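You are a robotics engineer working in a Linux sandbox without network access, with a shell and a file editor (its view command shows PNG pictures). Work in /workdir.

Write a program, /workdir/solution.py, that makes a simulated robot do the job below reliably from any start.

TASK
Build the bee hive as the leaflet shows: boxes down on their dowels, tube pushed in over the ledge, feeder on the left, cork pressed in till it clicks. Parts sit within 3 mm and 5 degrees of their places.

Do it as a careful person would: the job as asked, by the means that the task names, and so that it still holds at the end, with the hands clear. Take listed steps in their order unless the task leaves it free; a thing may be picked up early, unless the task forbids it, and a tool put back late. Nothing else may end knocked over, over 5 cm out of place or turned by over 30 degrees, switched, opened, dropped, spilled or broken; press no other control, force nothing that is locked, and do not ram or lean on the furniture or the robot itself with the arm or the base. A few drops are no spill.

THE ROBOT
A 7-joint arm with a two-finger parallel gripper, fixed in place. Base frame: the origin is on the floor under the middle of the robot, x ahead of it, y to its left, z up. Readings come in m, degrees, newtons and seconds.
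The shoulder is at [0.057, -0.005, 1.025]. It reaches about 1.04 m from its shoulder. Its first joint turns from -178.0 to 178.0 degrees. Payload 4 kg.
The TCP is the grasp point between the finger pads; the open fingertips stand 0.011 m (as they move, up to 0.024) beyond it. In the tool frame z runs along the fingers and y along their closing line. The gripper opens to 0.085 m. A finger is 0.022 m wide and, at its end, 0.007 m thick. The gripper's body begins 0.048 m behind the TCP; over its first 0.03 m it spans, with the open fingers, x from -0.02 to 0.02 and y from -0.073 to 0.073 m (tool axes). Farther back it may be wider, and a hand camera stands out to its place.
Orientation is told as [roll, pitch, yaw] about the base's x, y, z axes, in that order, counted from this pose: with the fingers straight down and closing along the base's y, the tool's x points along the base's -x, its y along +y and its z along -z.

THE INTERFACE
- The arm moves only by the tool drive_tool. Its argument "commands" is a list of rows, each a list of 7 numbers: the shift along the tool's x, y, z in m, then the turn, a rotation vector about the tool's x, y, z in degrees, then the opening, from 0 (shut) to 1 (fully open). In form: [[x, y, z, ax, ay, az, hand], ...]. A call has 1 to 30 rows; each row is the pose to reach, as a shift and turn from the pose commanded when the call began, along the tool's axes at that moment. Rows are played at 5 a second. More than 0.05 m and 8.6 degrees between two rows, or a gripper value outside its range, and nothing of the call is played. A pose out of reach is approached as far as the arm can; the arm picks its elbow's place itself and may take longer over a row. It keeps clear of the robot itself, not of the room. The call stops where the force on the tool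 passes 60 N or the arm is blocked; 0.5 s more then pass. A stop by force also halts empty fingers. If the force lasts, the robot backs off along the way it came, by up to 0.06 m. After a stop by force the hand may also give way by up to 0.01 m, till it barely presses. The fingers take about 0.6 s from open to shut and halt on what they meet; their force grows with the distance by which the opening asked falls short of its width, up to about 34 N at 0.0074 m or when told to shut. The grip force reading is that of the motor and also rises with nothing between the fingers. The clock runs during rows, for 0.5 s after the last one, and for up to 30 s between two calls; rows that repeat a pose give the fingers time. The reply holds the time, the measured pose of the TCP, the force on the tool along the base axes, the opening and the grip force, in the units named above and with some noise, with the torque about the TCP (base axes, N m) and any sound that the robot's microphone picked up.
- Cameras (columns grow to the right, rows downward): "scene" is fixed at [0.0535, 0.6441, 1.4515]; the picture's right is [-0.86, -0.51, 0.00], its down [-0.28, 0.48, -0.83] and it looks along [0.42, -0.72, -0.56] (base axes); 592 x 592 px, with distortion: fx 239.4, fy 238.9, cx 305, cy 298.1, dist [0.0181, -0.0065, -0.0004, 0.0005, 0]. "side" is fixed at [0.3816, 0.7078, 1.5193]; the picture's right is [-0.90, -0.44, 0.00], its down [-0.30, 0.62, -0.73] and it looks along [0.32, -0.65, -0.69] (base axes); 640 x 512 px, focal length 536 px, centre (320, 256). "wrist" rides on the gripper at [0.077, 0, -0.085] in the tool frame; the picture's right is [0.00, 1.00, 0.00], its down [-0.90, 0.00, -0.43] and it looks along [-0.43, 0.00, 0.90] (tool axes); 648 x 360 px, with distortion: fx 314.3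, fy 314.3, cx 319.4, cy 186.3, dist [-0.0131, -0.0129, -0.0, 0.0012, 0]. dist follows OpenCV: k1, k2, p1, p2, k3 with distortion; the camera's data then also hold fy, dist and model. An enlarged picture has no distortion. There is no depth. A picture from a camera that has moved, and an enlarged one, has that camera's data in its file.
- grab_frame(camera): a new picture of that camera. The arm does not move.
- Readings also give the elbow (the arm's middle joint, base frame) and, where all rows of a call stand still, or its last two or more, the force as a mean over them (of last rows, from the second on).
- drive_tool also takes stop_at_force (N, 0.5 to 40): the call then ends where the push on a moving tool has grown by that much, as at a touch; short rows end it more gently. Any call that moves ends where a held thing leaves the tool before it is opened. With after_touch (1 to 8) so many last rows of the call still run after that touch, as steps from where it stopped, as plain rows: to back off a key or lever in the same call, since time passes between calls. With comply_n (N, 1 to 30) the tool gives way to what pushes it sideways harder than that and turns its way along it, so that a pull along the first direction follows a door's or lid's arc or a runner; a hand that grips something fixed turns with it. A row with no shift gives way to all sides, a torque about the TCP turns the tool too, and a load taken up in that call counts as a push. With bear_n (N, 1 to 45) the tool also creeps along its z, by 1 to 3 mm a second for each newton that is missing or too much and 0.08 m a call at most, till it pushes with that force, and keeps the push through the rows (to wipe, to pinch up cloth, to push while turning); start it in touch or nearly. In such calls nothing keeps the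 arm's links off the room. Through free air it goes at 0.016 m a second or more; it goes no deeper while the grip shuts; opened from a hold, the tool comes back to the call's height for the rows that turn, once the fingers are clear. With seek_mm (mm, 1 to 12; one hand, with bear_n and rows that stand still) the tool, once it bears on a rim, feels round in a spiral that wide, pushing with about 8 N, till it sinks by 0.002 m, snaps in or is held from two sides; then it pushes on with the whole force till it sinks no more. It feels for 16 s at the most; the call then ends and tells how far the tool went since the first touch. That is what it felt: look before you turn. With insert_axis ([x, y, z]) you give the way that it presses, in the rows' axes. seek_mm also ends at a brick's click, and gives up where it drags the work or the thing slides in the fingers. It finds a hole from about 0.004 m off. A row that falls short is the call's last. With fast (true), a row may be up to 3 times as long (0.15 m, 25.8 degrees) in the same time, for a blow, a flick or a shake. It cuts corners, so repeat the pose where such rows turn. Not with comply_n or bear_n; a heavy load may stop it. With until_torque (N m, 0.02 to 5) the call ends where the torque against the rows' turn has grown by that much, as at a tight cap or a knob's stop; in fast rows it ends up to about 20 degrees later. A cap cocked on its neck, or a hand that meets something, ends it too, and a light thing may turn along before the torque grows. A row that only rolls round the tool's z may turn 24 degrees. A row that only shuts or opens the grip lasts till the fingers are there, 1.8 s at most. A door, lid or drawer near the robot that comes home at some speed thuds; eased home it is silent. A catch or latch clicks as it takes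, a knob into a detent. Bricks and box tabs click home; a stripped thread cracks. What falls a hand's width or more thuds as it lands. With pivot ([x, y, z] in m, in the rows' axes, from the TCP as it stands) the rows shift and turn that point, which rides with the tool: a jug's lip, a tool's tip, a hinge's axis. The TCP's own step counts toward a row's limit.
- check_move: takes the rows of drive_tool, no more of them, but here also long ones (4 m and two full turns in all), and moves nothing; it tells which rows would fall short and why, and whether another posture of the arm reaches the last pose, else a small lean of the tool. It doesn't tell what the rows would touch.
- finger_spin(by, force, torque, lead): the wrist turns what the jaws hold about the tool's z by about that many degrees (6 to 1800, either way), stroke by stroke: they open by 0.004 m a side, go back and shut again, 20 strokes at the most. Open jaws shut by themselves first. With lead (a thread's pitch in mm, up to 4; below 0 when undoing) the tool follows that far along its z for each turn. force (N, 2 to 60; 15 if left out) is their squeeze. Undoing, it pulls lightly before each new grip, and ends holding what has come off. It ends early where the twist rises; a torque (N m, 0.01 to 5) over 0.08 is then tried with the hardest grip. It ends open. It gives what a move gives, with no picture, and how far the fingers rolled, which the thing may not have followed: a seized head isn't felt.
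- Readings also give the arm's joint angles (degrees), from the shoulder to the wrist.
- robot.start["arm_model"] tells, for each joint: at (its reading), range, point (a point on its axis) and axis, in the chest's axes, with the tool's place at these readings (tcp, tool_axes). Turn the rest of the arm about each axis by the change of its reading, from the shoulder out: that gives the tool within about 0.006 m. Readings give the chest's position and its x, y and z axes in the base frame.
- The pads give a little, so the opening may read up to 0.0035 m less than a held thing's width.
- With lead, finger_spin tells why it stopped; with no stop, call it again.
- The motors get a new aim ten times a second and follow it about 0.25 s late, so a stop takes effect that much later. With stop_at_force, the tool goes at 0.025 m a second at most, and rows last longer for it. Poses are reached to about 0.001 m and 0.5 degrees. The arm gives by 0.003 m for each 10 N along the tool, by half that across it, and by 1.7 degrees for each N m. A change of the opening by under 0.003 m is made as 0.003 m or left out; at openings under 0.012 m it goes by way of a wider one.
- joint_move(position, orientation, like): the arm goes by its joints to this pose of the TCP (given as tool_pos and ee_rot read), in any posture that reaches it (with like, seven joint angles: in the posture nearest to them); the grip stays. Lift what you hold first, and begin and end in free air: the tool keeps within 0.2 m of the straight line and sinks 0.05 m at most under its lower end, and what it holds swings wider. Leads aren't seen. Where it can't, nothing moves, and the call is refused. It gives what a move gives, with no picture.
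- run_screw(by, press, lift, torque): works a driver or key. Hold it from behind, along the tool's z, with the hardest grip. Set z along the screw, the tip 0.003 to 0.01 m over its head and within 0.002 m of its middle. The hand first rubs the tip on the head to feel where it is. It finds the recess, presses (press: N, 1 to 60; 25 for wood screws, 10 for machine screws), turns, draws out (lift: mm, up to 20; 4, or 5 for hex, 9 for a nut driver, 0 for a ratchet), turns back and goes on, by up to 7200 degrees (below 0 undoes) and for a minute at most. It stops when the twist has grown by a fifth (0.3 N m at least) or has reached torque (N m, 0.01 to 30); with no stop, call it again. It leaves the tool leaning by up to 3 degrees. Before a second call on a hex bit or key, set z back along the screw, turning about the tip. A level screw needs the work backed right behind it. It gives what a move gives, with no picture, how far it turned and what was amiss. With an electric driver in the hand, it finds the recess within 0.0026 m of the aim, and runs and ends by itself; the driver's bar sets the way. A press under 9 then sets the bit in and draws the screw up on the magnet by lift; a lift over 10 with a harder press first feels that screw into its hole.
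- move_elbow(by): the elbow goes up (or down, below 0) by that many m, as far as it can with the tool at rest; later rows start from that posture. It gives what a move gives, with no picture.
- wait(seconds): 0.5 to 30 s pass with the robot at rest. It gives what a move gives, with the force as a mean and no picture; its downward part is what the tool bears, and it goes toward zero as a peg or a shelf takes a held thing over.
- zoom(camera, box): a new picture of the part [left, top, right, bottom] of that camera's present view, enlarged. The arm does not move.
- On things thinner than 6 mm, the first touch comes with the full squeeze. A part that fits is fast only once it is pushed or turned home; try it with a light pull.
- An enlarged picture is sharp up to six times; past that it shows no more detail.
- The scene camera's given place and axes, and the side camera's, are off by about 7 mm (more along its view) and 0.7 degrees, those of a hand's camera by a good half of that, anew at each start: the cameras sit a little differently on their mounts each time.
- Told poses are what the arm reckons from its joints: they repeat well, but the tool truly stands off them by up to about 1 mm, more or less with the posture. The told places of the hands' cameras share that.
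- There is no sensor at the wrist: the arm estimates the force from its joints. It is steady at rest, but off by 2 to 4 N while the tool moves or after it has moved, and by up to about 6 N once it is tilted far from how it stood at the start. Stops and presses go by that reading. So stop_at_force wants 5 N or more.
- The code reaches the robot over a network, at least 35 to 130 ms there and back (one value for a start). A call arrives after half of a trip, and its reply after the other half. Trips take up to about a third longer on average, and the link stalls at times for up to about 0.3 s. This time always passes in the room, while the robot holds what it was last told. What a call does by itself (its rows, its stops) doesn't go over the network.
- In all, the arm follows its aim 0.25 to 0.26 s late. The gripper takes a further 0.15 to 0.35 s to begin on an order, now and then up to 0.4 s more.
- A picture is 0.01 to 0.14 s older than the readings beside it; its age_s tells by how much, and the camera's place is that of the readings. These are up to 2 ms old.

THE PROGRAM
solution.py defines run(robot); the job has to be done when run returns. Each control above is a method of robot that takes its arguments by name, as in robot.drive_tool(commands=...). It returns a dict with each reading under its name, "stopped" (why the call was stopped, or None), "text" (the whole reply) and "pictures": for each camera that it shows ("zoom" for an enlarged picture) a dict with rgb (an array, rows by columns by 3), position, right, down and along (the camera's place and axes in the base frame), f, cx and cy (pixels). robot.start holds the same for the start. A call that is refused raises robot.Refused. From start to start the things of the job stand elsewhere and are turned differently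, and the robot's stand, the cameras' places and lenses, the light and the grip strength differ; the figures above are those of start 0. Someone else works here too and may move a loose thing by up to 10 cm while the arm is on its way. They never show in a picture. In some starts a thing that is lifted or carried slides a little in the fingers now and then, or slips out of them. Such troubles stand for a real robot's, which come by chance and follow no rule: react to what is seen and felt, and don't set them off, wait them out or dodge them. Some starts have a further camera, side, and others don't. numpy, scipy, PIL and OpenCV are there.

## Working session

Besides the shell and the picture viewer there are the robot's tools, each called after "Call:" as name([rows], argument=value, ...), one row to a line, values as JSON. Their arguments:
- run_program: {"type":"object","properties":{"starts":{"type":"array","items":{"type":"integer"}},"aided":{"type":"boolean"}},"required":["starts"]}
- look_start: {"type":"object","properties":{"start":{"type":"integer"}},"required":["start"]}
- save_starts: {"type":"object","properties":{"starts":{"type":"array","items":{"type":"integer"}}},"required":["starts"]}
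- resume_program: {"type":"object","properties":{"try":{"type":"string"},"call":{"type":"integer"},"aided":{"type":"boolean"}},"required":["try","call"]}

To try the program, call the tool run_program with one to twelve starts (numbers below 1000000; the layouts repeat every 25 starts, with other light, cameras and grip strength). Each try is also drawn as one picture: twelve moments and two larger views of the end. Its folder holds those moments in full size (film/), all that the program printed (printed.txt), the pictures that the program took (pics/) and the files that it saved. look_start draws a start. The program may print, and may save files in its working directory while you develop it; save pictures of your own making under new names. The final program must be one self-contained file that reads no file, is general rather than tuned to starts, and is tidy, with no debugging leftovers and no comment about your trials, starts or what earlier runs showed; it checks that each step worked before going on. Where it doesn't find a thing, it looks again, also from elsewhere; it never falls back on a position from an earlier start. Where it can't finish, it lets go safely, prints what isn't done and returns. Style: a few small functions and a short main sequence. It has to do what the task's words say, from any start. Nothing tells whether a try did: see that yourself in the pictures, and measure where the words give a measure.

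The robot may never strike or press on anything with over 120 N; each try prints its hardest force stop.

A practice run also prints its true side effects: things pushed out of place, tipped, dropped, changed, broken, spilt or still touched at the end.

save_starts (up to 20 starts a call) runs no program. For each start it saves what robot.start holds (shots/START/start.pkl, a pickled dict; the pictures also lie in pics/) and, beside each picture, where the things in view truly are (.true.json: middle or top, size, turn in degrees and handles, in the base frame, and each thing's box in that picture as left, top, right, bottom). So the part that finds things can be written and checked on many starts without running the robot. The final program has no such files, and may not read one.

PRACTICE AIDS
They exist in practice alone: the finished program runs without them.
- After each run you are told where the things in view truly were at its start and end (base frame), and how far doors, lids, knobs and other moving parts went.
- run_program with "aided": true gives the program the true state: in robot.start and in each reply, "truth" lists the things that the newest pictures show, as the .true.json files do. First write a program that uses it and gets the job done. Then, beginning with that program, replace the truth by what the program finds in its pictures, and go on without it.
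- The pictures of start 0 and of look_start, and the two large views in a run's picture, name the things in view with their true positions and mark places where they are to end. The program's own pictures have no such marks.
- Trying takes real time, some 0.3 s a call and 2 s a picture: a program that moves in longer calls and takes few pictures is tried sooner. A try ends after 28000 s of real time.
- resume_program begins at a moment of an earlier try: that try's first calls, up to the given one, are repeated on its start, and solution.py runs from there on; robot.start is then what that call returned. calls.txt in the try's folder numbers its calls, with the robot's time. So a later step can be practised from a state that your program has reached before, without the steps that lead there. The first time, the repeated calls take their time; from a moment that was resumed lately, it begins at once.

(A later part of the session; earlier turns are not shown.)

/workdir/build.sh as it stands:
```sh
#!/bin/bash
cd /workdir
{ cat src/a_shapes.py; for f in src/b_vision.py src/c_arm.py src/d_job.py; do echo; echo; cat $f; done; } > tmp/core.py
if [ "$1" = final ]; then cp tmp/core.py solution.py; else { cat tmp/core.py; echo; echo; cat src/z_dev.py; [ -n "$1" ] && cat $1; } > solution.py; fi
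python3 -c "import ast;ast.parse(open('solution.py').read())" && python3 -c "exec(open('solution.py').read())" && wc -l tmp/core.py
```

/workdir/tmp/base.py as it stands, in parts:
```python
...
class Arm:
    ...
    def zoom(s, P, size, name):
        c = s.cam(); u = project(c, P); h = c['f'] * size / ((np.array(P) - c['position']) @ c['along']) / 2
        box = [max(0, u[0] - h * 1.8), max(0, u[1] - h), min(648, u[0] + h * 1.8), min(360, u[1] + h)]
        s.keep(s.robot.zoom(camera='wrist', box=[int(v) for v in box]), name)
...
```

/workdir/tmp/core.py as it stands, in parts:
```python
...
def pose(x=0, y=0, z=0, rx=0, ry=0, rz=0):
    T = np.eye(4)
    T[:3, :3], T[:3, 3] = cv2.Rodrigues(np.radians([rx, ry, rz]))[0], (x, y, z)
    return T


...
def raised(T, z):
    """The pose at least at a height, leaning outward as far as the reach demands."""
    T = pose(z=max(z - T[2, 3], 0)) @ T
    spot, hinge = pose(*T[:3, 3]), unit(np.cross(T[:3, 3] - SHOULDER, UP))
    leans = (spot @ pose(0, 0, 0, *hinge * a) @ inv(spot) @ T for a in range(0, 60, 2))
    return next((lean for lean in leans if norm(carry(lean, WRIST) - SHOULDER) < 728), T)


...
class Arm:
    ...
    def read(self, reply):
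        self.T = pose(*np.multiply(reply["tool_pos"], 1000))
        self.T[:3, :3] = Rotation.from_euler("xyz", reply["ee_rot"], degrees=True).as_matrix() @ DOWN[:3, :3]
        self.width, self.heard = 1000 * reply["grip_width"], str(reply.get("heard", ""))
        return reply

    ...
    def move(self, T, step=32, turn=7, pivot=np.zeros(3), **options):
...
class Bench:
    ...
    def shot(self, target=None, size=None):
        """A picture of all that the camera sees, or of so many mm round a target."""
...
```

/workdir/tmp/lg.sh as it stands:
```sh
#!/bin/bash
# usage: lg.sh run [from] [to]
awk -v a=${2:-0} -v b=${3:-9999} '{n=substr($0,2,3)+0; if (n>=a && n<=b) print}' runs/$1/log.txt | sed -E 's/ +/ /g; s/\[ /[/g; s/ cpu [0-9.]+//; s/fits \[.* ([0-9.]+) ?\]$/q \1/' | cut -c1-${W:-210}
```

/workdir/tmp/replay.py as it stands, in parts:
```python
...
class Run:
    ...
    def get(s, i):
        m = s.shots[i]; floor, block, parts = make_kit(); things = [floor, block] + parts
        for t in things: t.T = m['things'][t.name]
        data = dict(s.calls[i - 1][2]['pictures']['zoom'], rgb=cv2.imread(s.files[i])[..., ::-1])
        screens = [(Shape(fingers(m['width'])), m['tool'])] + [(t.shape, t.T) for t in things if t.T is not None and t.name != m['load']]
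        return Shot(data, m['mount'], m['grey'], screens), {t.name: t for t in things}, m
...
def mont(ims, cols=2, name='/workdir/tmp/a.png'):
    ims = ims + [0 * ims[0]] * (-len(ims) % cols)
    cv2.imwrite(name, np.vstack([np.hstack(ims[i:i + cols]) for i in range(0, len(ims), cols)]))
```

Call:
run_program(starts=[0,9,17,20], aided=true)

```text
start 0: the program ran to its end; ended at 802 s after 334 calls; force stops 0; side effects: none; picture: runs/013_start0/film.png
truly, at the start (base frame, m): blue nest box middle [0.596, 0.2, 0.77], turned 6.0 degrees; green brood box middle [0.793, 0.2, 0.77], turned 106.0 degrees; yellow honey box middle [0.616, -0.23, 0.763], turned 23.0 degrees; yellow honey box middle [0.908, -0.071, 0.763], turned -13.0 degrees; red hive lid middle [0.601, -0.442, 0.759], turned -73.0 degrees; syrup feeder middle [0.754, 0.426, 0.77], turned -166.0 degrees; bamboo entrance tube middle [0.535, 0.337, 0.75], turned -60.0 degrees; cork middle [0.617, 0.361, 0.755], turned -57.0 degrees
truly, at the end (base frame, m): blue nest box middle [0.67, -0.011, 0.8], turned -90.0 degrees; green brood box middle [0.67, -0.011, 0.85], turned 90.0 degrees; yellow honey box middle [0.671, -0.011, 0.928], turned 90.0 degrees; yellow honey box middle [0.671, -0.011, 0.893], turned -90.0 degrees; red hive lid middle [0.671, -0.011, 0.959], turned 90.0 degrees; syrup feeder middle [0.754, 0.426, 0.77], turned -166.0 degrees; bamboo entrance tube middle [0.599, -0.011, 0.795], turned -85.0 degrees; cork middle [0.671, 0.246, 0.752], turned -63.0 degrees; feeder block middle [0.72, 0.33, 0.751], turned -90.0 degrees; leaflet middle [1.071, 0.25, 0.873], turned -81.0 degrees
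entrance tube: it has been moved
entrance tube: it is not where it was
cork: the arm stopped short (stopped in row 5: the held thing left the tool; the commanded pose is now the measured one)
cork: the arm stopped short (stopped in row 14: the held thing left the tool; the commanded pose is now the measured one)
cork: there is no way to take it
cork: there is no way to take it
cork: there is no way to take it
cork: there is no way to take it
cork: there is no way to take it
cork: there is no way to take it
Stopped: the cork would not go in place
built 6 calls 334 time 802.0 cpu 560

start 9: the program ran to its end; ended at 712 s after 298 calls; force stops 0; side effects: none; picture: runs/013_start9/film.png
truly, at the start (base frame, m): blue nest box middle [0.463, 0.307, 0.77], turned -1.0 degrees; green brood box middle [0.666, 0.26, 0.77], turned -104.0 degrees; yellow honey box middle [0.539, -0.175, 0.763], turned -92.0 degrees; yellow honey box middle [0.784, -0.032, 0.763], turned -129.0 degrees; red hive lid middle [0.572, -0.399, 0.759], turned 134.0 degrees; syrup feeder middle [0.705, 0.402, 0.757], turned -151.0 degrees; bamboo entrance tube middle [0.428, 0.455, 0.75], turned -80.0 degrees; cork middle [0.527, 0.462, 0.755], turned 111.0 degrees
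truly, at the end (base frame, m): blue nest box middle [0.57, 0.09, 0.8], turned -90.0 degrees; green brood box middle [0.57, 0.09, 0.85], turned -90.0 degrees; yellow honey box middle [0.57, 0.09, 0.928], turned -90.0 degrees; yellow honey box middle [0.57, 0.09, 0.893], turned -90.0 degrees; red hive lid middle [0.57, 0.091, 0.959], turned -90.0 degrees; syrup feeder middle [0.705, 0.402, 0.757], turned -151.0 degrees; bamboo entrance tube middle [0.499, 0.09, 0.795], turned -73.0 degrees; cork middle [0.522, 0.498, 0.752], turned -164.0 degrees; feeder block middle [0.61, 0.451, 0.751], turned -55.0 degrees; leaflet middle [0.92, 0.42, 0.873], turned -91.0 degrees
entrance tube: the arm stopped short (stopped in row 5: the held thing left the tool; the commanded pose is now the measured one)
cork: the arm stopped short (stopped in row 5: the held thing left the tool; the commanded pose is now the measured one)
cork: there is no way to take it
cork: there is no way to take it
cork: there is no way to take it
cork: there is no way to take it
cork: there is no way to take it
cork: there is no way to take it
cork: there is no way to take it
Stopped: the cork would not go in place
built 6 calls 298 time 711.8 cpu 585

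start 17: the program ran to its end; ended at 543 s after 324 calls; force stops 0; side effects: none; picture: runs/013_start17/film.png
truly, at the start (base frame, m): blue nest box middle [0.522, 0.146, 0.77], turned -80.0 degrees; green brood box middle [0.69, 0.149, 0.77], turned 179.0 degrees; yellow honey box middle [0.548, -0.245, 0.763], turned 170.0 degrees; yellow honey box middle [0.796, -0.217, 0.763], turned 123.0 degrees; red hive lid middle [0.632, -0.531, 0.759], turned 149.0 degrees; syrup feeder middle [0.6, 0.385, 0.77], turned -28.0 degrees; bamboo entrance tube middle [0.504, 0.314, 0.75], turned -64.0 degrees; cork middle [0.581, 0.287, 0.755], turned -147.0 degrees
truly, at the end (base frame, m): blue nest box middle [0.619, -0.06, 0.8], turned -90.0 degrees; green brood box middle [0.619, -0.059, 0.85], turned 90.0 degrees; yellow honey box middle [0.619, -0.059, 0.928], turned -90.0 degrees; yellow honey box middle [0.618, -0.059, 0.893], turned 90.0 degrees; red hive lid middle [0.619, -0.058, 0.959], turned 90.0 degrees; syrup feeder middle [0.62, -0.094, 0.974], turned -75.0 degrees; bamboo entrance tube middle [0.549, -0.06, 0.795], turned -87.0 degrees; cork middle [0.619, -0.022, 0.963], turned 121.0 degrees
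lid: the arm stopped short (stopped in row 11: the held thing left the tool; the commanded pose is now the measured one)
feeder: it has been moved
feeder: it has been moved
built 8 calls 324 time 543.0 cpu 88

start 20: the program ran to its end; ended at 464 s after 280 calls; force stops 0; side effects: none; picture: runs/013_start20/film.png
truly, at the start (base frame, m): blue nest box middle [0.602, 0.293, 0.77], turned -89.0 degrees; green brood box middle [0.791, 0.291, 0.77], turned 168.0 degrees; yellow honey box middle [0.584, -0.122, 0.763], turned -101.0 degrees; yellow honey box middle [0.913, -0.057, 0.763], turned 66.0 degrees; red hive lid middle [0.607, -0.342, 0.759], turned -84.0 degrees; syrup feeder middle [0.629, 0.461, 0.757], turned 89.0 degrees; bamboo entrance tube middle [0.532, 0.458, 0.75], turned -109.0 degrees; cork middle [0.589, 0.405, 0.755], turned -14.0 degrees
truly, at the end (base frame, m): blue nest box middle [0.67, 0.089, 0.8], turned -90.0 degrees; green brood box middle [0.67, 0.089, 0.85], turned 90.0 degrees; yellow honey box middle [0.67, 0.089, 0.928], turned -90.0 degrees; yellow honey box middle [0.67, 0.088, 0.893], turned 90.0 degrees; red hive lid middle [0.67, 0.089, 0.959], turned -90.0 degrees; syrup feeder middle [0.629, 0.461, 0.757], turned 89.0 degrees; bamboo entrance tube middle [0.6, 0.089, 0.795], turned -89.0 degrees; cork middle [0.703, 0.334, 0.755], turned -125.0 degrees; feeder block middle [0.72, 0.43, 0.751], turned -90.0 degrees; leaflet middle [1.021, 0.393, 0.873], turned -80.0 degrees
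nest box: it has been moved
nest box: it is not where it was
cork: the arm stopped short (stopped in row 5: the held thing left the tool; the commanded pose is now the measured one)
cork: there is no way to take it
cork: there is no way to take it
cork: there is no way to take it
cork: there is no way to take it
cork: there is no way to take it
cork: there is no way to take it
cork: there is no way to take it
Stopped: the cork would not go in place
built 6 calls 280 time 464.3 cpu 98
```

```bash
cd /workdir && tmp/lg.sh 013_start0 | grep -v -e recognise -e check_neigh | grep -n -e lid -e cork -e STOP -e TROUBLE -e entrance | head -50
```

```text
7:[56 104] drive_tool {'stop_at_force': 8} pos [0.6702, 0.0493, 0.8199] F [0.1, 0.3, 0.6] M [-0.11, 0.04, 0.03] w 0.0198 STOP stopped in row 25: touch as the tool got
9:[65 118] locate entrance tube at [559.07 349.83 751.04 110.12 29.97 -110.13] off goal [-43.53 360.89 67.24 -0.11 -47.11 173.42] err [1.66 -0.35 1.02] yawerr -179.5 tilt 15 q 0.99
10:[66 118] plan entrance tube final True pick 0.0 [524. 329. 768. -0. 0. 210.] place 0.0 [586. -11. 813. -0. -0. 180.] fits []
11:[70 125] pick TROUBLE it has been moved fits [0.]
12:[75 132] locate TROUBLE it is not where it was q 0.05
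13:[83 146] locate entrance tube at [584.2 418.03 751.69 56.45 76.57 -56.45] off goal [-42.52 429.07 42.05 -0.37 -144.69 106.76] err [0.89 0.2 0.67] yawerr 0.2 tilt 95 q 1.
14:[84 146] plan entrance tube final False pick 178.0 [594. 388. 775. -26. -13. 296.] place 8.7 [601. 196. 769. -21. -21. 315.] fits []
19:[102 186] drive_tool {'stop_at_force': 14} pos [0.6006, 0.1953, 0.7756] F [-0.2, 1.0, 1.9] M [-0.12, 0.14, 0.13] w 0.0218 STOP stopped in row 16: touch as the tool got
20:[109 200] locate entrance tube at [569.81 210. 751.47 34.66 85.07 -34.66] off goal [-43.83 221.05 56.63 -0.43 -166.56 67.95] err [0.4 -0.17 0.46] yawerr -179.3 tilt 36 q 0.98
21:[110 200] plan entrance tube final True pick 1.3 [599. 182. 768. -0. -0. 316.] place 0.0 [586. -11. 813. -0. -0. 180.] fits []
26:[129 238] drive_tool {'stop_at_force': 14} pos [0.5855, -0.0106, 0.8109] F [-0.9, 1.3, 1.0] M [-0.32, 0.1, 0.14] w 0.0211 STOP stopped in row 26: touch as the tool got
27:[136 249] locate entrance tube at [626.54 -10.98 798.09 131.19 0.37 -122.38] off goal [1.61 -0.22 0.08 -6.23 -0.82 179.84] err [0.61 -0.25 1.27] yawerr -8.3 tilt 51 q 0.88
28:[141 260] drive_tool {'stop_at_force': 14} pos [0.562, -0.012, 0.8119] F [-2.2, -0.8, 1.3] M [-0.01, 0.15, 0.07] w 0.0 STOP stopped in row 10: touch as the tool got
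29:[147 269] locate entrance tube at [626.64 -11.05 798.42 131.62 0.63 -121.58] off goal [1.94 -0.29 -0.01 -7.13 -1.26 179.85] err [0.72 -0.44 1.34] yawerr -9.2 tilt 51 q 0.84
30:[152 281] drive_tool {'stop_at_force': 14} pos [0.5621, -0.0118, 0.8117] F [-3.0, -0.2, 3.4] M [-0.11, 0.0, 0.02] w 0.0 STOP stopped in row 12: touch as the tool got
31:[158 290] locate entrance tube at [626.94 -10.53 796.33 -0.24 -90.05 0.24] off goal [-0.16 0.23 -0.31 -0.05 -0.04 0. ] err [0.94 0.47 1.32] yawerr 94.9 tilt 51 q 0.62
37:[177 326] drive_tool {'stop_at_force': 8} pos [0.6101, -0.0099, 0.8706] F [-0.5, 0.8, 1.0] M [-0.08, -0.12, 0.04] w 0.0198 STOP stopped in row 25: touch as the tool got
44:[202 369] drive_tool {'stop_at_force': 8} pos [0.6108, -0.007, 0.9071] F [-0.6, 0.3, 2.3] M [0.18, 0.11, 0.16] w 0.0198 STOP stopped in row 23: touch as the tool got
51:[228 416] drive_tool {'stop_at_force': 8} pos [0.6707, -0.0718, 0.9394] F [-2.7, -0.6, 4.0] M [0.2, -0.42, 0.34] w 0.0198 STOP stopped in row 24: touch as the tool got
53:[237 430] locate lid at [601.98 -442.73 740.05 -0.01 0.03 17.02] off goal [70.66 429.96 -201.22 0.08 -0.28 -163.09] err [0.99 -0.73 0.05] yawerr 0.0 tilt 0 q 0.86
54:[238 430] plan lid final True pick 2.8 [602. -443. 787. -0. 0. 17.] place 0.0 [672. -12. 987. -0. -0. 180.] fits []
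58:[255 467] drive_tool {'stop_at_force': 8} pos [0.6692, -0.0111, 0.9918] F [-0.3, 0.0, -0.8] M [-0.01, -0.06, 0.06] w 0.016 STOP stopped in row 21: touch as the tool got
59:[261 475] locate lid at [671.7 -11.78 939.9 -0.06 -0.27 -179.85] off goal [-0.05 -0.17 0.04 -0.02 -0.09 0.04] err [0.71 -0.72 -0.1 ] yawerr 0.1 tilt 0 q 0.91
60:[264 480] locate cork at [617.96 361.07 740.31 0.01 0. -4.15] off goal [52.66 -337.59 -206.49 0.05 0.28 175.71] err [0.98 0.07 0.31] yawerr -37.1 tilt 0 q 1.
61:[265 480] plan cork final True pick 0.0 [618. 361. 779. 0. -0. 206.] place 0.1 [672. 24. 987. -0. 0. 240.] fits []
63:[275 500] drive_tool {} pos [0.6408, 0.2148, 1.0289] F [-0.3, -0.8, 2.1] M [0.18, 0.11, -0.07] w 0.0 STOP heard: thud | stopped in row 5: the held thing left the tool; the commanded pose is now the measured one
64:[285 515] locate cork at [638.53 265.41 752.46 -64.08 72.49 64.06] off goal [32.34 -241.84 -194.62 74.42 65.63 -74.64] err [1.37 -0.7 0.44] yawerr 178.9 tilt 91 q 0.99
65:[286 515] plan cork final False pick 56.4 [641. 297. 773. -31. -6. 265.] place 32.6 [628. 292. 772. -42. -43. 135.] fits []
67:[295 564] drive_tool {} pos [0.6352, 0.2953, 0.7981] F [-0.6, 0.1, 1.3] M [0.1, 0.13, 0.15] w 0.0 STOP stopped in row 14: the held thing left the tool; the commanded pose is now the measured one
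68:[305 581] locate cork at [660.27 237.65 752.53 -24.13 87.66 24.12] off goal [10.68 -214.03 -194.62 109.9 29.97 -110.01] err [2.15 -0.67 0.5 ] yawerr -176.3 tilt 91 q 0.99
69:[306 581] plan TROUBLE there is no way to take it fits []
70:[311 622] locate cork at [659.03 238.65 752.62 -23.29 87.8 23.28] off goal [11.91 -215.03 -194.53 110.53 29.03 -110.69] err [1.05 0.08 0.6 ] yawerr -177.3 tilt 91 q 0.94
71:[312 622] plan TROUBLE there is no way to take it fits []
72:[316 656] locate cork at [659.38 237.81 753.75 -23.32 87.8 23.32] off goal [11.57 -214.19 -193.41 110.51 29.07 -110.66] err [1.4 -0.74 1.72] yawerr -177.2 tilt 91 q 0.95
73:[317 656] plan TROUBLE there is no way to take it fits []
74:[320 690] locate cork at [659.21 238.13 753.46 -23.32 87.8 23.32] off goal [11.73 -214.51 -193.69 110.51 29.07 -110.66] err [1.23 -0.42 1.44] yawerr -177.1 tilt 91 q 0.96
75:[321 690] plan TROUBLE there is no way to take it fits []
76:[326 729] locate cork at [659.96 237.88 752.39 -24.15 87.65 24.14] off goal [10.99 -214.26 -194.77 109.88 29.99 -109.99] err [1.84 -0.44 0.36] yawerr -176.3 tilt 91 q 0.95
77:[327 729] plan TROUBLE there is no way to take it fits []
78:[332 770] locate cork at [658.88 238.54 752.51 -23.19 87.82 23.19] off goal [12.06 -214.92 -194.64 110.61 28.92 -110.77] err [0.93 -0.06 0.49] yawerr -177.4 tilt 91 q 0.98
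79:[333 770] plan TROUBLE there is no way to take it fits []
```

View /workdir/runs/013_start0/film.png

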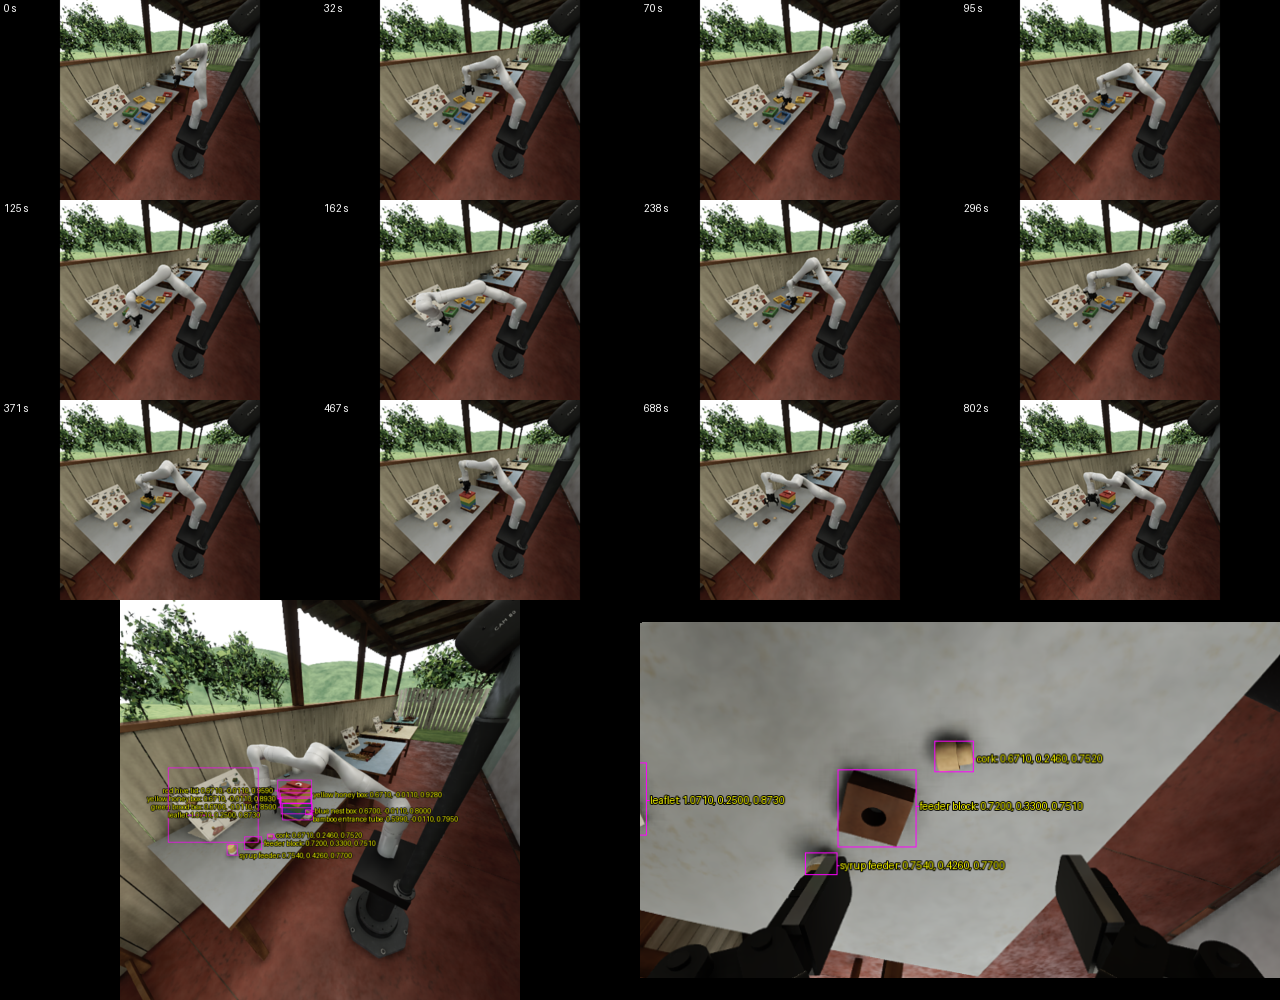

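```bash
cd /workdir && cat > tmp/drops.py <<'E'
import pickle, sys, numpy as np
np.set_printoptions(suppress=True, precision=1, linewidth=170)
for d in sys.argv[1:]:
    c = pickle.load(open(f'runs/{d}/calls.pkl', 'rb'))['calls']
    for i, (n, kw, r) in enumerate(c):
        if 'left the tool' in str(r.get('stopped')):
            print(d, i + 1)
            for n, kw, r in c[i - 3:i + 1]:
                print('   ', n, len(kw.get('commands', [])), 't', r['time'], np.array(r['tool_pos']) * 1000, r['ee_rot'], 'w', r['grip_width'], 'gf', r['gripper_force'], r.get('heard'), (r.get('stopped') or '')[:20])
E
python3 tmp/drops.py 013_start0 013_start9 013_start17 013_start20; for s in 9 17 20; do echo == $s; tmp/lg.sh 013_start$s | grep -v -e recognise -e check_neigh | grep -e "locate cork" -e "locate lid" -e "locate feed" -e TROUBLE -e "locate entr" | cut -c1-200| head -14; done
```

```text
013_start0 275
    drive_tool 3 t 494.8 [617.6 360.4 779.2] [0.1, -0.4, -154.0] w 0.0243 gf 33.6 None 
    drive_tool 4 t 496.2 [617.8 360.3 809.5] [0.1, -0.4, -154.0] w 0.0243 gf 33.4 None 
    drive_tool 7 t 498.7 [ 617.3  359.6 1029.9] [-0.1, 1.6, -154.0] w 0.0243 gf 33.6 None 
    drive_tool 11 t 500.4 [ 640.8  214.8 1028.9] [0.0, 1.3, -139.4] w 0.0 gf 26.1 thud stopped in row 5: th
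013_start0 295
    drive_tool 3 t 557.3 [640.8 296.6 772.5] [9.0, -30.2, -96.3] w 0.0397 gf 0.1 None 
    drive_tool 3 t 559.0 [640.8 296.5 772.5] [8.7, -29.8, -96.1] w 0.0243 gf 33.9 None 
    drive_tool 4 t 560.4 [639.9 296.3 803. ] [8.6, -29.8, -96.1] w 0.0243 gf 33.8 None 
    drive_tool 20 t 563.7 [635.2 295.3 798.1] [41.4, 29.9, -170.9] w 0.0 gf 26.8 None stopped in row 14: t
013_start9 79
    drive_tool 3 t 130.5 [415.  453.1 768.4] [0.0, 0.2, -170.9] w 0.0213 gf 42.7 None 
    drive_tool 4 t 131.9 [414.6 452.7 798.8] [-0.1, 0.3, -170.9] w 0.0213 gf 42.1 None 
    drive_tool 1 t 132.9 [415.  453.2 817.9] [0.0, 0.2, -170.9] w 0.0213 gf 42.6 None 
    drive_tool 12 t 134.3 [421.7 325.3 818.3] [-0.5, 0.1, -174.1] w 0.0 gf 34.7 None stopped in row 5: th
013_start9 250
    drive_tool 3 t 413.2 [527.7 462.9 779.4] [-0.3, 0.0, -139.8] w 0.0391 gf 0.0 None 
    drive_tool 3 t 414.9 [527.7 462.9 779.4] [-0.3, 0.0, -139.8] w 0.0247 gf 42.3 None 
    drive_tool 4 t 416.3 [527.6 462.8 809.5] [-0.3, 0.0, -139.8] w 0.0243 gf 42.4 None 
    drive_tool 8 t 418.2 [527.  462.4 952.9] [-0.4, 2.6, -139.8] w 0.0 gf 32.0 thud stopped in row 5: th
013_start17 199
    drive_tool 3 t 320.9 [ 631.7 -526.4  793. ] [8.7, -15.9, -120.0] w 0.017 gf 30.6 None 
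    drive_tool 4 t 322.2 [ 632.1 -525.8  822.5] [9.0, -15.9, -119.9] w 0.0164 gf 30.4 None 
    drive_tool 7 t 325.3 [ 632.4 -526.5 1043.4] [19.3, -17.7, -122.7] w 0.0164 gf 30.9 None 
    drive_tool 15 t 328.1 [ 626.3 -191.7 1043.8] [4.3, -11.4, -163.1] w 0.0 gf 24.4 thud stopped in row 11: t
013_start20 235
    drive_tool 3 t 380.3 [589.4 404.7 779.5] [0.0, 0.1, -137.1] w 0.0248 gf 40.7 None 
    drive_tool 4 t 381.7 [590.3 404.9 809.8] [0.0, 0.1, -137.1] w 0.0248 gf 40.7 None 
    drive_tool 8 t 384.3 [ 590.7  404.7 1048.9] [0.3, 3.8, -137.0] w 0.0248 gf 40.4 None 
    drive_tool 12 t 386.0 [ 621.4  265.9 1049.6] [0.5, 2.3, -130.4] w 0.0 gf 32.5 thud stopped in row 5: th
== 9
[68 117] locate entrance tube at [454.73 459.25 751.4 122.46 9.9 -122.46] off goal [-45.57 368.37 73.99 0.23 15.07 -179.36] err [1.07 0.08 1.38] yawerr 179.3 tilt 15 q 0.97
[97 161] locate entrance tube at [451.69 378.29 752.19 83.41 58.91 -83.41] off goal [-44.8 287.39 76.52 0.2 104.26 -146.63] err [0.99 0.79 1.17] yawerr -0.5 tilt 72 q 0.99
[123 204] locate entrance tube at [526.22 90.75 796.53 -0.32 -89.89 -0.32] off goal [-0.28 0.33 0.28 -0.04 -0.04 0. ] err [0.22 0.94 1.6 ] yawerr -15.2 tilt 77 q 0.63
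[213 350] locate lid at [571.29 -398.93 740.56 -0.01 -0. -136.49] off goal [3.66 -489.78 -200.15 0.09 0.06 -136.26] err [-0.7 0.07 0.56] yawerr -0.5 tilt 0 q 0.9
[237 395] locate lid at [569.66 91.18 940.22 0.03 0.15 -0.45] off goal [-0.13 0.08 0.09 0.1 0.1 -0.22] err [-0.29 0.17 0.22] yawerr -0.5 tilt 0 q 0.85
[240 400] locate cork at [527.65 462.62 740.28 0.01 0.02 -4.73] off goal [-44.39 406.98 -208.26 -0.02 -0.13 -4.28] err [0.68 0.61 0.28] yawerr 154.3 tilt 0 q 0.98
[261 438] locate cork at [523.76 483.59 753.42 -74.41 65.84 74.39] off goal [-48.49 427.94 -195.15 -74.84 65.53 74.58] err [-0.07 0.48 1.4 ] yawerr -9.0 tilt 91 q 0.95
[262 438] plan TROUBLE there is no way to take it fits []
[266 476] locate cork at [524.76 483.25 753.19 -74.28 65.94 74.26] off goal [-47.48 427.6 -195.37 -74.71 65.62 74.46] err [0.99 0.14 1.17] yawerr -9.0 tilt 91 q 0.9
[267 476] plan TROUBLE there is no way to take it fits []
[272 517] locate cork at [523.96 483.04 752.91 -74.13 66.03 74.12] off goal [-48.28 427.38 -195.66 -74.55 65.72 74.32] err [0.24 -0.06 0.88] yawerr -9.4 tilt 91 q 0.98
[273 517] plan TROUBLE there is no way to take it fits []
[278 558] locate cork at [524.59 482.79 753.14 -74.25 65.95 74.24] off goal [-47.65 427.14 -195.43 -74.68 65.64 74.43] err [0.82 -0.31 1.12] yawerr -9.2 tilt 91 q 0.95
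[279 558] plan TROUBLE there is no way to take it fits []
== 17
[81 133] locate entrance tube at [527.22 326.58 751.27 112.3 26.85 -112.31] off goal [-42.94 386.77 44.17 -0.01 -40.81 175.02] err [0.03 0.82 1.25] yawerr -179.1 tilt 15 q 1.
[109 176] locate entrance tube at [575.86 -58.95 796.36 0.27 -90.05 0.71] off goal [0.22 0.51 -0.21 -0.02 0. -0. ] err [-0.14 0.77 1.36] yawerr 99.8 tilt 17 q 0.75
[188 306] locate lid at [631.6 -530.25 740.29 -0.02 -0. -120.03] off goal [-6.77 471.28 -202.45 -0.26 0.2 59.17] err [-0.39 0.75 0.29] yawerr 1.0 tilt 0 q 0.9
[209 343] locate lid at [669.4 -252.13 740.11 -0.04 -0.01 -136.25] off goal [-48.41 193.71 -201.03 -0.28 0.14 42.96] err [0.41 0.88 0.11] yawerr 0.7 tilt 0 q 0.92
[233 383] locate lid at [619.04 -57.63 940.05 -0.16 -0.31 -179.03] off goal [-0.55 -0.34 -0.05 -0.12 -0.05 0.18] err [0.07 0.43 0.05] yawerr 1.0 tilt 0 q 0.94
[236 388] locate cork at [580.88 287.67 740.08 0. 0.03 3.74] off goal [31.96 -310.58 -206.84 -0.13 -0.3 -177.23] err [-0.09 0.67 0.08] yawerr 60.7 tilt 0 q 0.97
[263 438] locate cork at [619.41 -22.03 949.42 -0.22 -0.29 -179.03] off goal [-0.95 0.45 1.49 -0.01 -0.04 0. ] err [0.43 1.01 0.42] yawerr -30.0 tilt 0 q 0.98
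[274 458] locate cork at [619.42 -21.74 948.57 -0.22 -0.31 -179.03] off goal [-0.97 0.15 0.65 -0. -0.04 0. ] err [0.43 0.31 0.57] yawerr -30.0 tilt 0 q 1.
[277 465] locate feeder at [599.13 386.64 737.11 -1.82 -1.54 6.25] off goal [12.03 -481.24 -205.43 -2.5 2.5 -174.68] err [-1.71 2.55 -2.91] yawerr -55.7 tilt 0 q 0.94
[282 473] pick TROUBLE it has been moved fits [0.5]
[287 481] locate feeder at [599.04 386.83 737.19 1.61 -2.64 -143.78] off goal [12.12 -481.43 -205.36 1.88 1.38 35.22] err [-1.91 2.62 -2.84] yawerr 154.2 tilt 0 q 0.93
[292 490] pick TROUBLE it has been moved fits [0.43]
[297 497] locate feeder at [600.02 385.51 739.74 -0.06 0.07 -0.01] off goal [11.17 -480.08 -202.81 0.05 0.22 179.02] err [0.07 0.54 -0.26] yawerr -62.0 tilt 0 q 0.82
[324 543] locate feeder at [619.13 -93.69 945. -0.07 -0.32 -179.03] off goal [0.53 0.07 0.83 0.01 0.06 0. ] err [-0.87 0.42 1. ] yawerr 166.0 tilt 0 q 0.76
== 20
[46 80] pick TROUBLE it has been moved fits [0.27]
[51 87] locate TROUBLE it is not where it was q 0.59
[87 148] locate entrance tube at [556.46 448.97 751.7 -116.9 19.7 116.91] off goal [-45.61 359.13 69.88 0.25 -29.8 -177.48] err [-0.1 -0.51 1.68] yawerr 179.9 tilt 15 q 1.
[113 189] locate entrance tube at [625.89 89.71 796.71 -0.03 -89.87 -0.12] off goal [-0.03 0.01 0.12 -0.02 -0.02 0. ] err [-0.11 0.76 1.79] yawerr -25.8 tilt 16 q 0.68
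[192 316] locate lid at [606.12 -341.32 740.67 -0.01 0.06 6.35] off goal [-60.85 -428.39 -204.66 0.62 -0.2 6.66] err [-0.86 0.68 0.67] yawerr 0.3 tilt 0 q 0.9
[221 361] locate lid at [669.11 88.76 940.25 -0.41 0.27 -0.36] off goal [-1.01 -0.24 -0.02 0.23 0.05 -0.04] err [-0.8 -0.1 0.25] yawerr -0.4 tilt 0 q 0.91
[224 366] locate cork at [589.31 404.56 740.52 0. 0.02 -2.19] off goal [-80.85 352.72 -205.85 0.41 -0.24 -1.83] err [0.34 -0.44 0.52] yawerr -78.2 tilt 0 q 1.
[245 401] locate cork at [702.83 333.96 771.08 4.79 -179.92 0.01] off goal [32.96 282.61 -175.26 -5.35 179.66 0.62] err [-0.2 -0.04 1.08] yawerr -141.9 tilt 180 q 0.97
[246 401] plan TROUBLE there is no way to take it fits []
[251 412] locate cork at [703.47 333.96 770.87 0.59 -179.99 0.02] off goal [33.6 282.61 -175.46 -1.15 179.73 0.62] err [0.45 -0.04 0.87] yawerr -144.6 tilt 180 q 1.
[252 412] plan TROUBLE there is no way to take it fits []
[257 424] locate cork at [702.68 334.17 771.19 -1.44 -179.97 0.01] off goal [32.81 282.81 -175.16 0.87 179.75 0.64] err [-0.35 0.16 1.19] yawerr -145.9 tilt 180 q 0.95
[258 424] plan TROUBLE there is no way to take it fits []
[262 431] locate cork at [702.55 334.16 771.13 6.2 -179.87 0.01] off goal [32.69 282.81 -175.21 -6.76 179.61 0.61] err [-0.47 0.16 1.13] yawerr -141.0 tilt 180 q 0.97
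```

```bash
cd /workdir && for s in 0 9 17 20; do echo == $s; tmp/lg.sh 013_start$s | grep -e "plan .* final" -e check_hold -e "left the tool" | sed -E 's/ off goal.* w / w /; s/ final (True|False) pick.*/ \1/; s/ err.* tilt [0-9]+//; s/check_hold change//; s/drive_tool.*/DROP/' | awk '/plan/{printf "\n%s", $0; n=0; next} {if (n++<1 || /DROP/) printf " | %s", $0}' | cut -c1-150; echo; done
```

```text
== 0

[40 71] plan nest box True | [53 95]  [0.61 0.58 0.53 -0.54 0.17 -0.27] w 19.8 q 0.89
[66 118] plan entrance tube True
[84 146] plan entrance tube False | [97 177]  [1.81 0.21 8.16 2.28 0.93 4.2 ] w 21.8 q 0.72
[110 200] plan entrance tube True | [124 228]  [1.45 0.64 -2.21 -0.04 -1.77 -0.58] w 21.1 q 0.86
[162 295] plan brood box True | [174 317]  [0.19 -0.5 2.25 0.71 0.16 0.06] w 19.8 q 0.84
[187 340] plan lower honey box True | [199 361]  [-1.04 -0.49 1.95 1.13 -0.59 -0.03] w 19.8 q 0.94
[212 385] plan upper honey box True | [225 407]  [0.36 -0.03 1.87 1.21 0.31 -0.12] w 19.8 q 0.81
[238 430] plan lid True | [252 458]  [2.21 0.29 4.19 -0.03 -0.73 -0.28] w 16.0 q 0.88
[265 480] plan cork True | [275 500] DROP
[286 515] plan cork False | [295 564] DROP

== 9

[43 72] plan nest box True | [56 94]  [-0.87 -0.75 5.43 -0.33 -0.22 0.25] w 20.1 q 0.91
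[69 117] plan entrance tube True | [79 134] DROP
[98 161] plan entrance tube True | [111 182]  [-0.46 -0.85 -0.4 0.06 -1.85 0.23] w 20.9 q 0.84
[127 208] plan brood box True | [139 229]  [-0.21 0.1 5.85 -0.35 -0.45 0.14] w 20.1 q 0.87
[159 259] plan lower honey box True | [171 279]  [-0.06 -1.02 1.17 0.87 0.25 0.29] w 20.1 q 0.74
[188 305] plan upper honey box True | [201 326]  [0.35 -0.73 1.75 -0.92 0.04 0.15] w 20.1 q 0.79
[214 350] plan lid True | [226 376]  [0.37 -1.02 -0.42 0.02 -0.27 0.19] w 16.0 q 0.86
[241 400] plan cork True | [250 418] DROP

== 17

[56 90] plan nest box True | [69 111]  [-0.06 -0.36 0.65 0.28 0.01 -0.36] w 20.1 q 0.85
[82 133] plan entrance tube True | [95 153]  [-0.88 -0.29 -1.2 0.02 -0.71 -0.17] w 20.8 q 0.82
[113 180] plan brood box True | [125 202]  [-0.16 -0.07 4.3 -0.54 -0.22 -0.39] w 20.1 q 0.76
[138 222] plan lower honey box True | [150 242]  [-0.45 -0.02 1.03 -0.77 -0.55 -0.5 ] w 20.1 q 0.82
[163 262] plan upper honey box True | [176 284]  [0.11 -0.5 2.12 1.01 0.17 -0.33] w 20.1 q 0.82
[189 306] plan lid True | [199 328] DROP
[210 343] plan lid True | [222 364]  [0.37 -0.17 0.47 0.13 0.17 -0.32] w 16.1 q 0.88
[241 394] plan cork True | [254 420]  [-1.47 0.11 0.61 -0.03 1.94 0. ] w 24.8 q 0.83
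[278 465] plan feeder True
[288 481] plan feeder True
[298 497] plan feeder True | [311 521]  [-1.62 0.18 3.67 0.1 2.03 0. ] w 32.9 q 0.78

== 20

[42 72] plan nest box True
[60 101] plan nest box True | [73 123]  [-0.86 -1.25 0.85 0.34 -0.51 0.1 ] w 20.0 q 0.97
[88 148] plan entrance tube True | [101 168]  [0.47 -0.33 0.05 0.03 -0.47 0.21] w 20.8 q 0.9
[117 193] plan brood box True | [129 214]  [0.67 -0.6 1.38 -1.01 -0.75 0.07] w 20.0 q 0.97
[142 234] plan lower honey box True | [154 253]  [0.24 -0.63 0.95 0.81 -0.59 0.15] w 20.0 q 0.93
[167 273] plan upper honey box True | [180 294]  [-0.18 -0.82 4.51 1.24 -0.75 0.07] w 20.0 q 0.84
[193 316] plan lid True | [205 337]  [0.33 -0.82 0.15 0.12 -0.03 -0.11] w 16.0 q 0.93
[225 366] plan cork True | [235 386] DROP
```

```bash
cd /workdir && sed -n 268,276p runs/013_start0/calls.txt | cut -c1-120; cat > tmp/exp.py <<'E'


def run(robot):
    arm = Arm(robot); arm.opening = 0
    def look(tag):
        r = robot.zoom(camera='wrist', box=[220, 150, 420, 350])
        t = [t for t in r['truth'] if t['name'] == 'cork']
        print(tag, r['time'], arm.T[:3, 3].round(0), arm.width, [(np.array(t['centre']) * 1000 - arm.T[:3, 3]).round(0) for t in t], [t['tilt'] for t in t])
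    look('start')
    try:
        for d in [(0, 0, 30), (0, 0, 60), (0, 0, 80), (0, 0, 80), (0, -60, 0), (0, -60, 0), (0, -60, 0), (0, 90, 0), (0, 90, 0), (0, -180, 0), (0, 180, 0)]:
            arm.move(raised(pose(*d) @ arm.T, 0)); look(d)
    except Trouble as e:
        print(e); look('end')
E
./build.sh tmp/exp.py
```

```text
268 488.7 s drive_tool
269 488.9 s zoom
270 491.9 s drive_tool
271 493.1 s drive_tool
272 494.8 s drive_tool
273 496.2 s drive_tool
274 498.7 s drive_tool
275 500.4 s drive_tool
276 502.3 s drive_tool
919 tmp/core.py
```

Call:
resume_program(try="013_start0", call=272, aided=true)

```text
start 0: the program crashed; ended at 495 s after 1 calls; force stops 0; side effects: hive cork is still touched; picture: runs/014_start0/film.png
truly, at the start (base frame, m): blue nest box middle [0.596, 0.2, 0.77], turned 6.0 degrees; green brood box middle [0.793, 0.2, 0.77], turned 106.0 degrees; yellow honey box middle [0.616, -0.23, 0.763], turned 23.0 degrees; yellow honey box middle [0.908, -0.071, 0.763], turned -13.0 degrees; red hive lid middle [0.601, -0.442, 0.759], turned -73.0 degrees; syrup feeder middle [0.754, 0.426, 0.77], turned -166.0 degrees; bamboo entrance tube middle [0.535, 0.337, 0.75], turned -60.0 degrees; cork middle [0.617, 0.361, 0.755], turned -57.0 degrees
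truly, at the end (base frame, m): blue nest box middle [0.67, -0.011, 0.8], turned -90.0 degrees; green brood box middle [0.67, -0.011, 0.85], turned 90.0 degrees; yellow honey box middle [0.671, -0.011, 0.928], turned 90.0 degrees; yellow honey box middle [0.671, -0.011, 0.893], turned -90.0 degrees; red hive lid middle [0.671, -0.011, 0.959], turned 90.0 degrees; syrup feeder middle [0.754, 0.426, 0.77], turned -166.0 degrees; bamboo entrance tube middle [0.599, -0.011, 0.795], turned -85.0 degrees; cork middle [0.617, 0.361, 0.755], turned -56.0 degrees; feeder block middle [0.72, 0.33, 0.751], turned -90.0 degrees
Traceback (most recent call last):
  File "solution.py", line 1009, in run
    look('start')
    ~~~~^^^^^^^^^
  File "solution.py", line 1008, in look
    print(tag, r['time'], arm.T[:3, 3].round(0), arm.width, [(np.array(t['centre']) * 1000 - arm.T[:3, 3]).round(0) for t in t], [t['tilt'] for t in t])
               ~^^^^^^^^
KeyError: 'time'
```

```bash
cd /workdir && sed -i "s/r\['time'\], //" tmp/exp.py && ./build.sh tmp/exp.py
```

```text
919 tmp/core.py
```

Call:
resume_program(try="013_start0", call=272, aided=true)

```text
start 0: the program ran to its end; ended at 512 s after 23 calls; force stops 0; side effects: hive cork is still touched; picture: runs/015_start0/film.png
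truly, at the start (base frame, m): blue nest box middle [0.596, 0.2, 0.77], turned 6.0 degrees; green brood box middle [0.793, 0.2, 0.77], turned 106.0 degrees; yellow honey box middle [0.616, -0.23, 0.763], turned 23.0 degrees; yellow honey box middle [0.908, -0.071, 0.763], turned -13.0 degrees; red hive lid middle [0.601, -0.442, 0.759], turned -73.0 degrees; syrup feeder middle [0.754, 0.426, 0.77], turned -166.0 degrees; bamboo entrance tube middle [0.535, 0.337, 0.75], turned -60.0 degrees; cork middle [0.617, 0.361, 0.755], turned -57.0 degrees
truly, at the end (base frame, m): blue nest box middle [0.67, -0.011, 0.8], turned -90.0 degrees; green brood box middle [0.67, -0.011, 0.85], turned 90.0 degrees; yellow honey box middle [0.671, -0.011, 0.928], turned 90.0 degrees; yellow honey box middle [0.671, -0.011, 0.893], turned -90.0 degrees; red hive lid middle [0.671, -0.011, 0.959], turned 90.0 degrees; syrup feeder middle [0.754, 0.426, 0.77], turned -166.0 degrees; bamboo entrance tube middle [0.599, -0.011, 0.795], turned -85.0 degrees; cork middle [0.618, 0.36, 1.004], turned -56.0 degrees; feeder block middle [0.72, 0.33, 0.751], turned -90.0 degrees
start [618. 360. 780.] 24.299999999999997 [array([ -1.,   0., -24.])] [0]
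(0, 0, 30) [617. 360. 809.] 24.299999999999997 [array([ -0.,   1., -23.])] [0]
(0, 0, 60) [617. 360. 869.] 24.299999999999997 [array([  0.,   1., -24.])] [0]
(0, 0, 80) [617. 360. 949.] 24.299999999999997 [array([  0.,  -0., -24.])] [0]
(0, 0, 80) [ 617.  359. 1028.] 24.299999999999997 [array([  0.,   1., -23.])] [2]
(0, -60, 0) [ 616.  300. 1029.] 24.299999999999997 [array([  1.,   0., -24.])] [2]
(0, -60, 0) [ 618.  239. 1030.] 24.299999999999997 [array([  0.,   1., -24.])] [2]
(0, -60, 0) [ 617.  179. 1030.] 24.299999999999997 [array([  0.,   0., -24.])] [2]
(0, 90, 0) [ 617.  269. 1029.] 24.299999999999997 [array([  1.,   1., -24.])] [2]
(0, 90, 0) [ 618.  359. 1029.] 24.299999999999997 [array([  0.,   1., -24.])] [2]
(0, -180, 0) [ 616.  179. 1029.] 24.299999999999997 [array([  2.,  -0., -24.])] [2]
(0, 180, 0) [ 618.  359. 1028.] 24.299999999999997 [array([  0.,   1., -24.])] [2]
```

```bash
cd /workdir && ls runs/013_start17/v*.jpg | sed 's/.*\///' | tr '\n' ' ' | cut -c1-1500; python3 - <<'E'
exec(open('/workdir/tmp/replay.py').read())
ims = []
for d, i, n in [('013_start0', 136, 'entrance tube'), ('013_start9', 123, 'entrance tube'), ('013_start17', 277, 'feeder'), ('013_start17', 311, 'feeder'), ('013_start17', 254, 'cork'), ('013_start17', 324, 'feeder')]:
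    r = Run('runs/' + d); shot, th, m = r.get(i)
    ims.append(np.uint8(np.clip(shot.rgb, 0, 255))[..., ::-1].copy())
mont(ims, 2)
E
```

```text
v004_scan.jpg v005_identify.jpg v006_identify.jpg v009_face.jpg v012_face.jpg v015_face.jpg v019_face.jpg v022_face.jpg v025_scan.jpg v026_identify.jpg v027_identify.jpg v028_identify.jpg v029_identify.jpg v030_identify.jpg v031_identify.jpg v032_identify.jpg v033_identify.jpg v034_identify.jpg v035_identify.jpg v036_identify.jpg v037_identify.jpg v038_identify.jpg v041_scan.jpg v042_identify.jpg v043_identify.jpg v044_identify.jpg v047_scan.jpg v048_identify.jpg v051_face.jpg v052_check_neighbours.jpg v055_scan.jpg v056_identify.jpg v060_pick.jpg v069_check_hold.jpg v071_check_hold.jpg v078_face.jpg v081_face.jpg v082_check_neighbours.jpg v086_pick.jpg v095_check_hold.jpg v097_check_hold.jpg v099_check_hold.jpg v101_check_hold.jpg v109_face.jpg v112_face.jpg v113_check_neighbours.jpg v117_pick.jpg v125_check_hold.jpg v127_check_hold.jpg v134_face.jpg v137_face.jpg v138_check_neighbours.jpg v142_pick.jpg v150_check_hold.jpg v152_check_hold.jpg v159_face.jpg v162_face.jpg v163_check_neighbours.jpg v167_pick.jpg v176_check_hold.jpg v178_check_hold.jpg v185_face.jpg v188_face.jpg v189_check_neighbours.jpg v193_pick.jpg v205_scan.jpg v206_identify.jpg v209_face.jpg v210_check_neighbours.jpg v214_pick.jpg v222_check_hold.jpg v224_check_hold.jpg v226_check_hold.jpg v233_face.jpg v236_face.jpg v237_check_neighbours.jpg v240_scan.jpg v241_identify.jpg v245_pick.jpg v254_check_hold.jpg v256_check_hold.jpg v263_face.jpg v274_face.jpg v277_face.jpg v278_check_neighbours.jpg v282_pick.jp
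```

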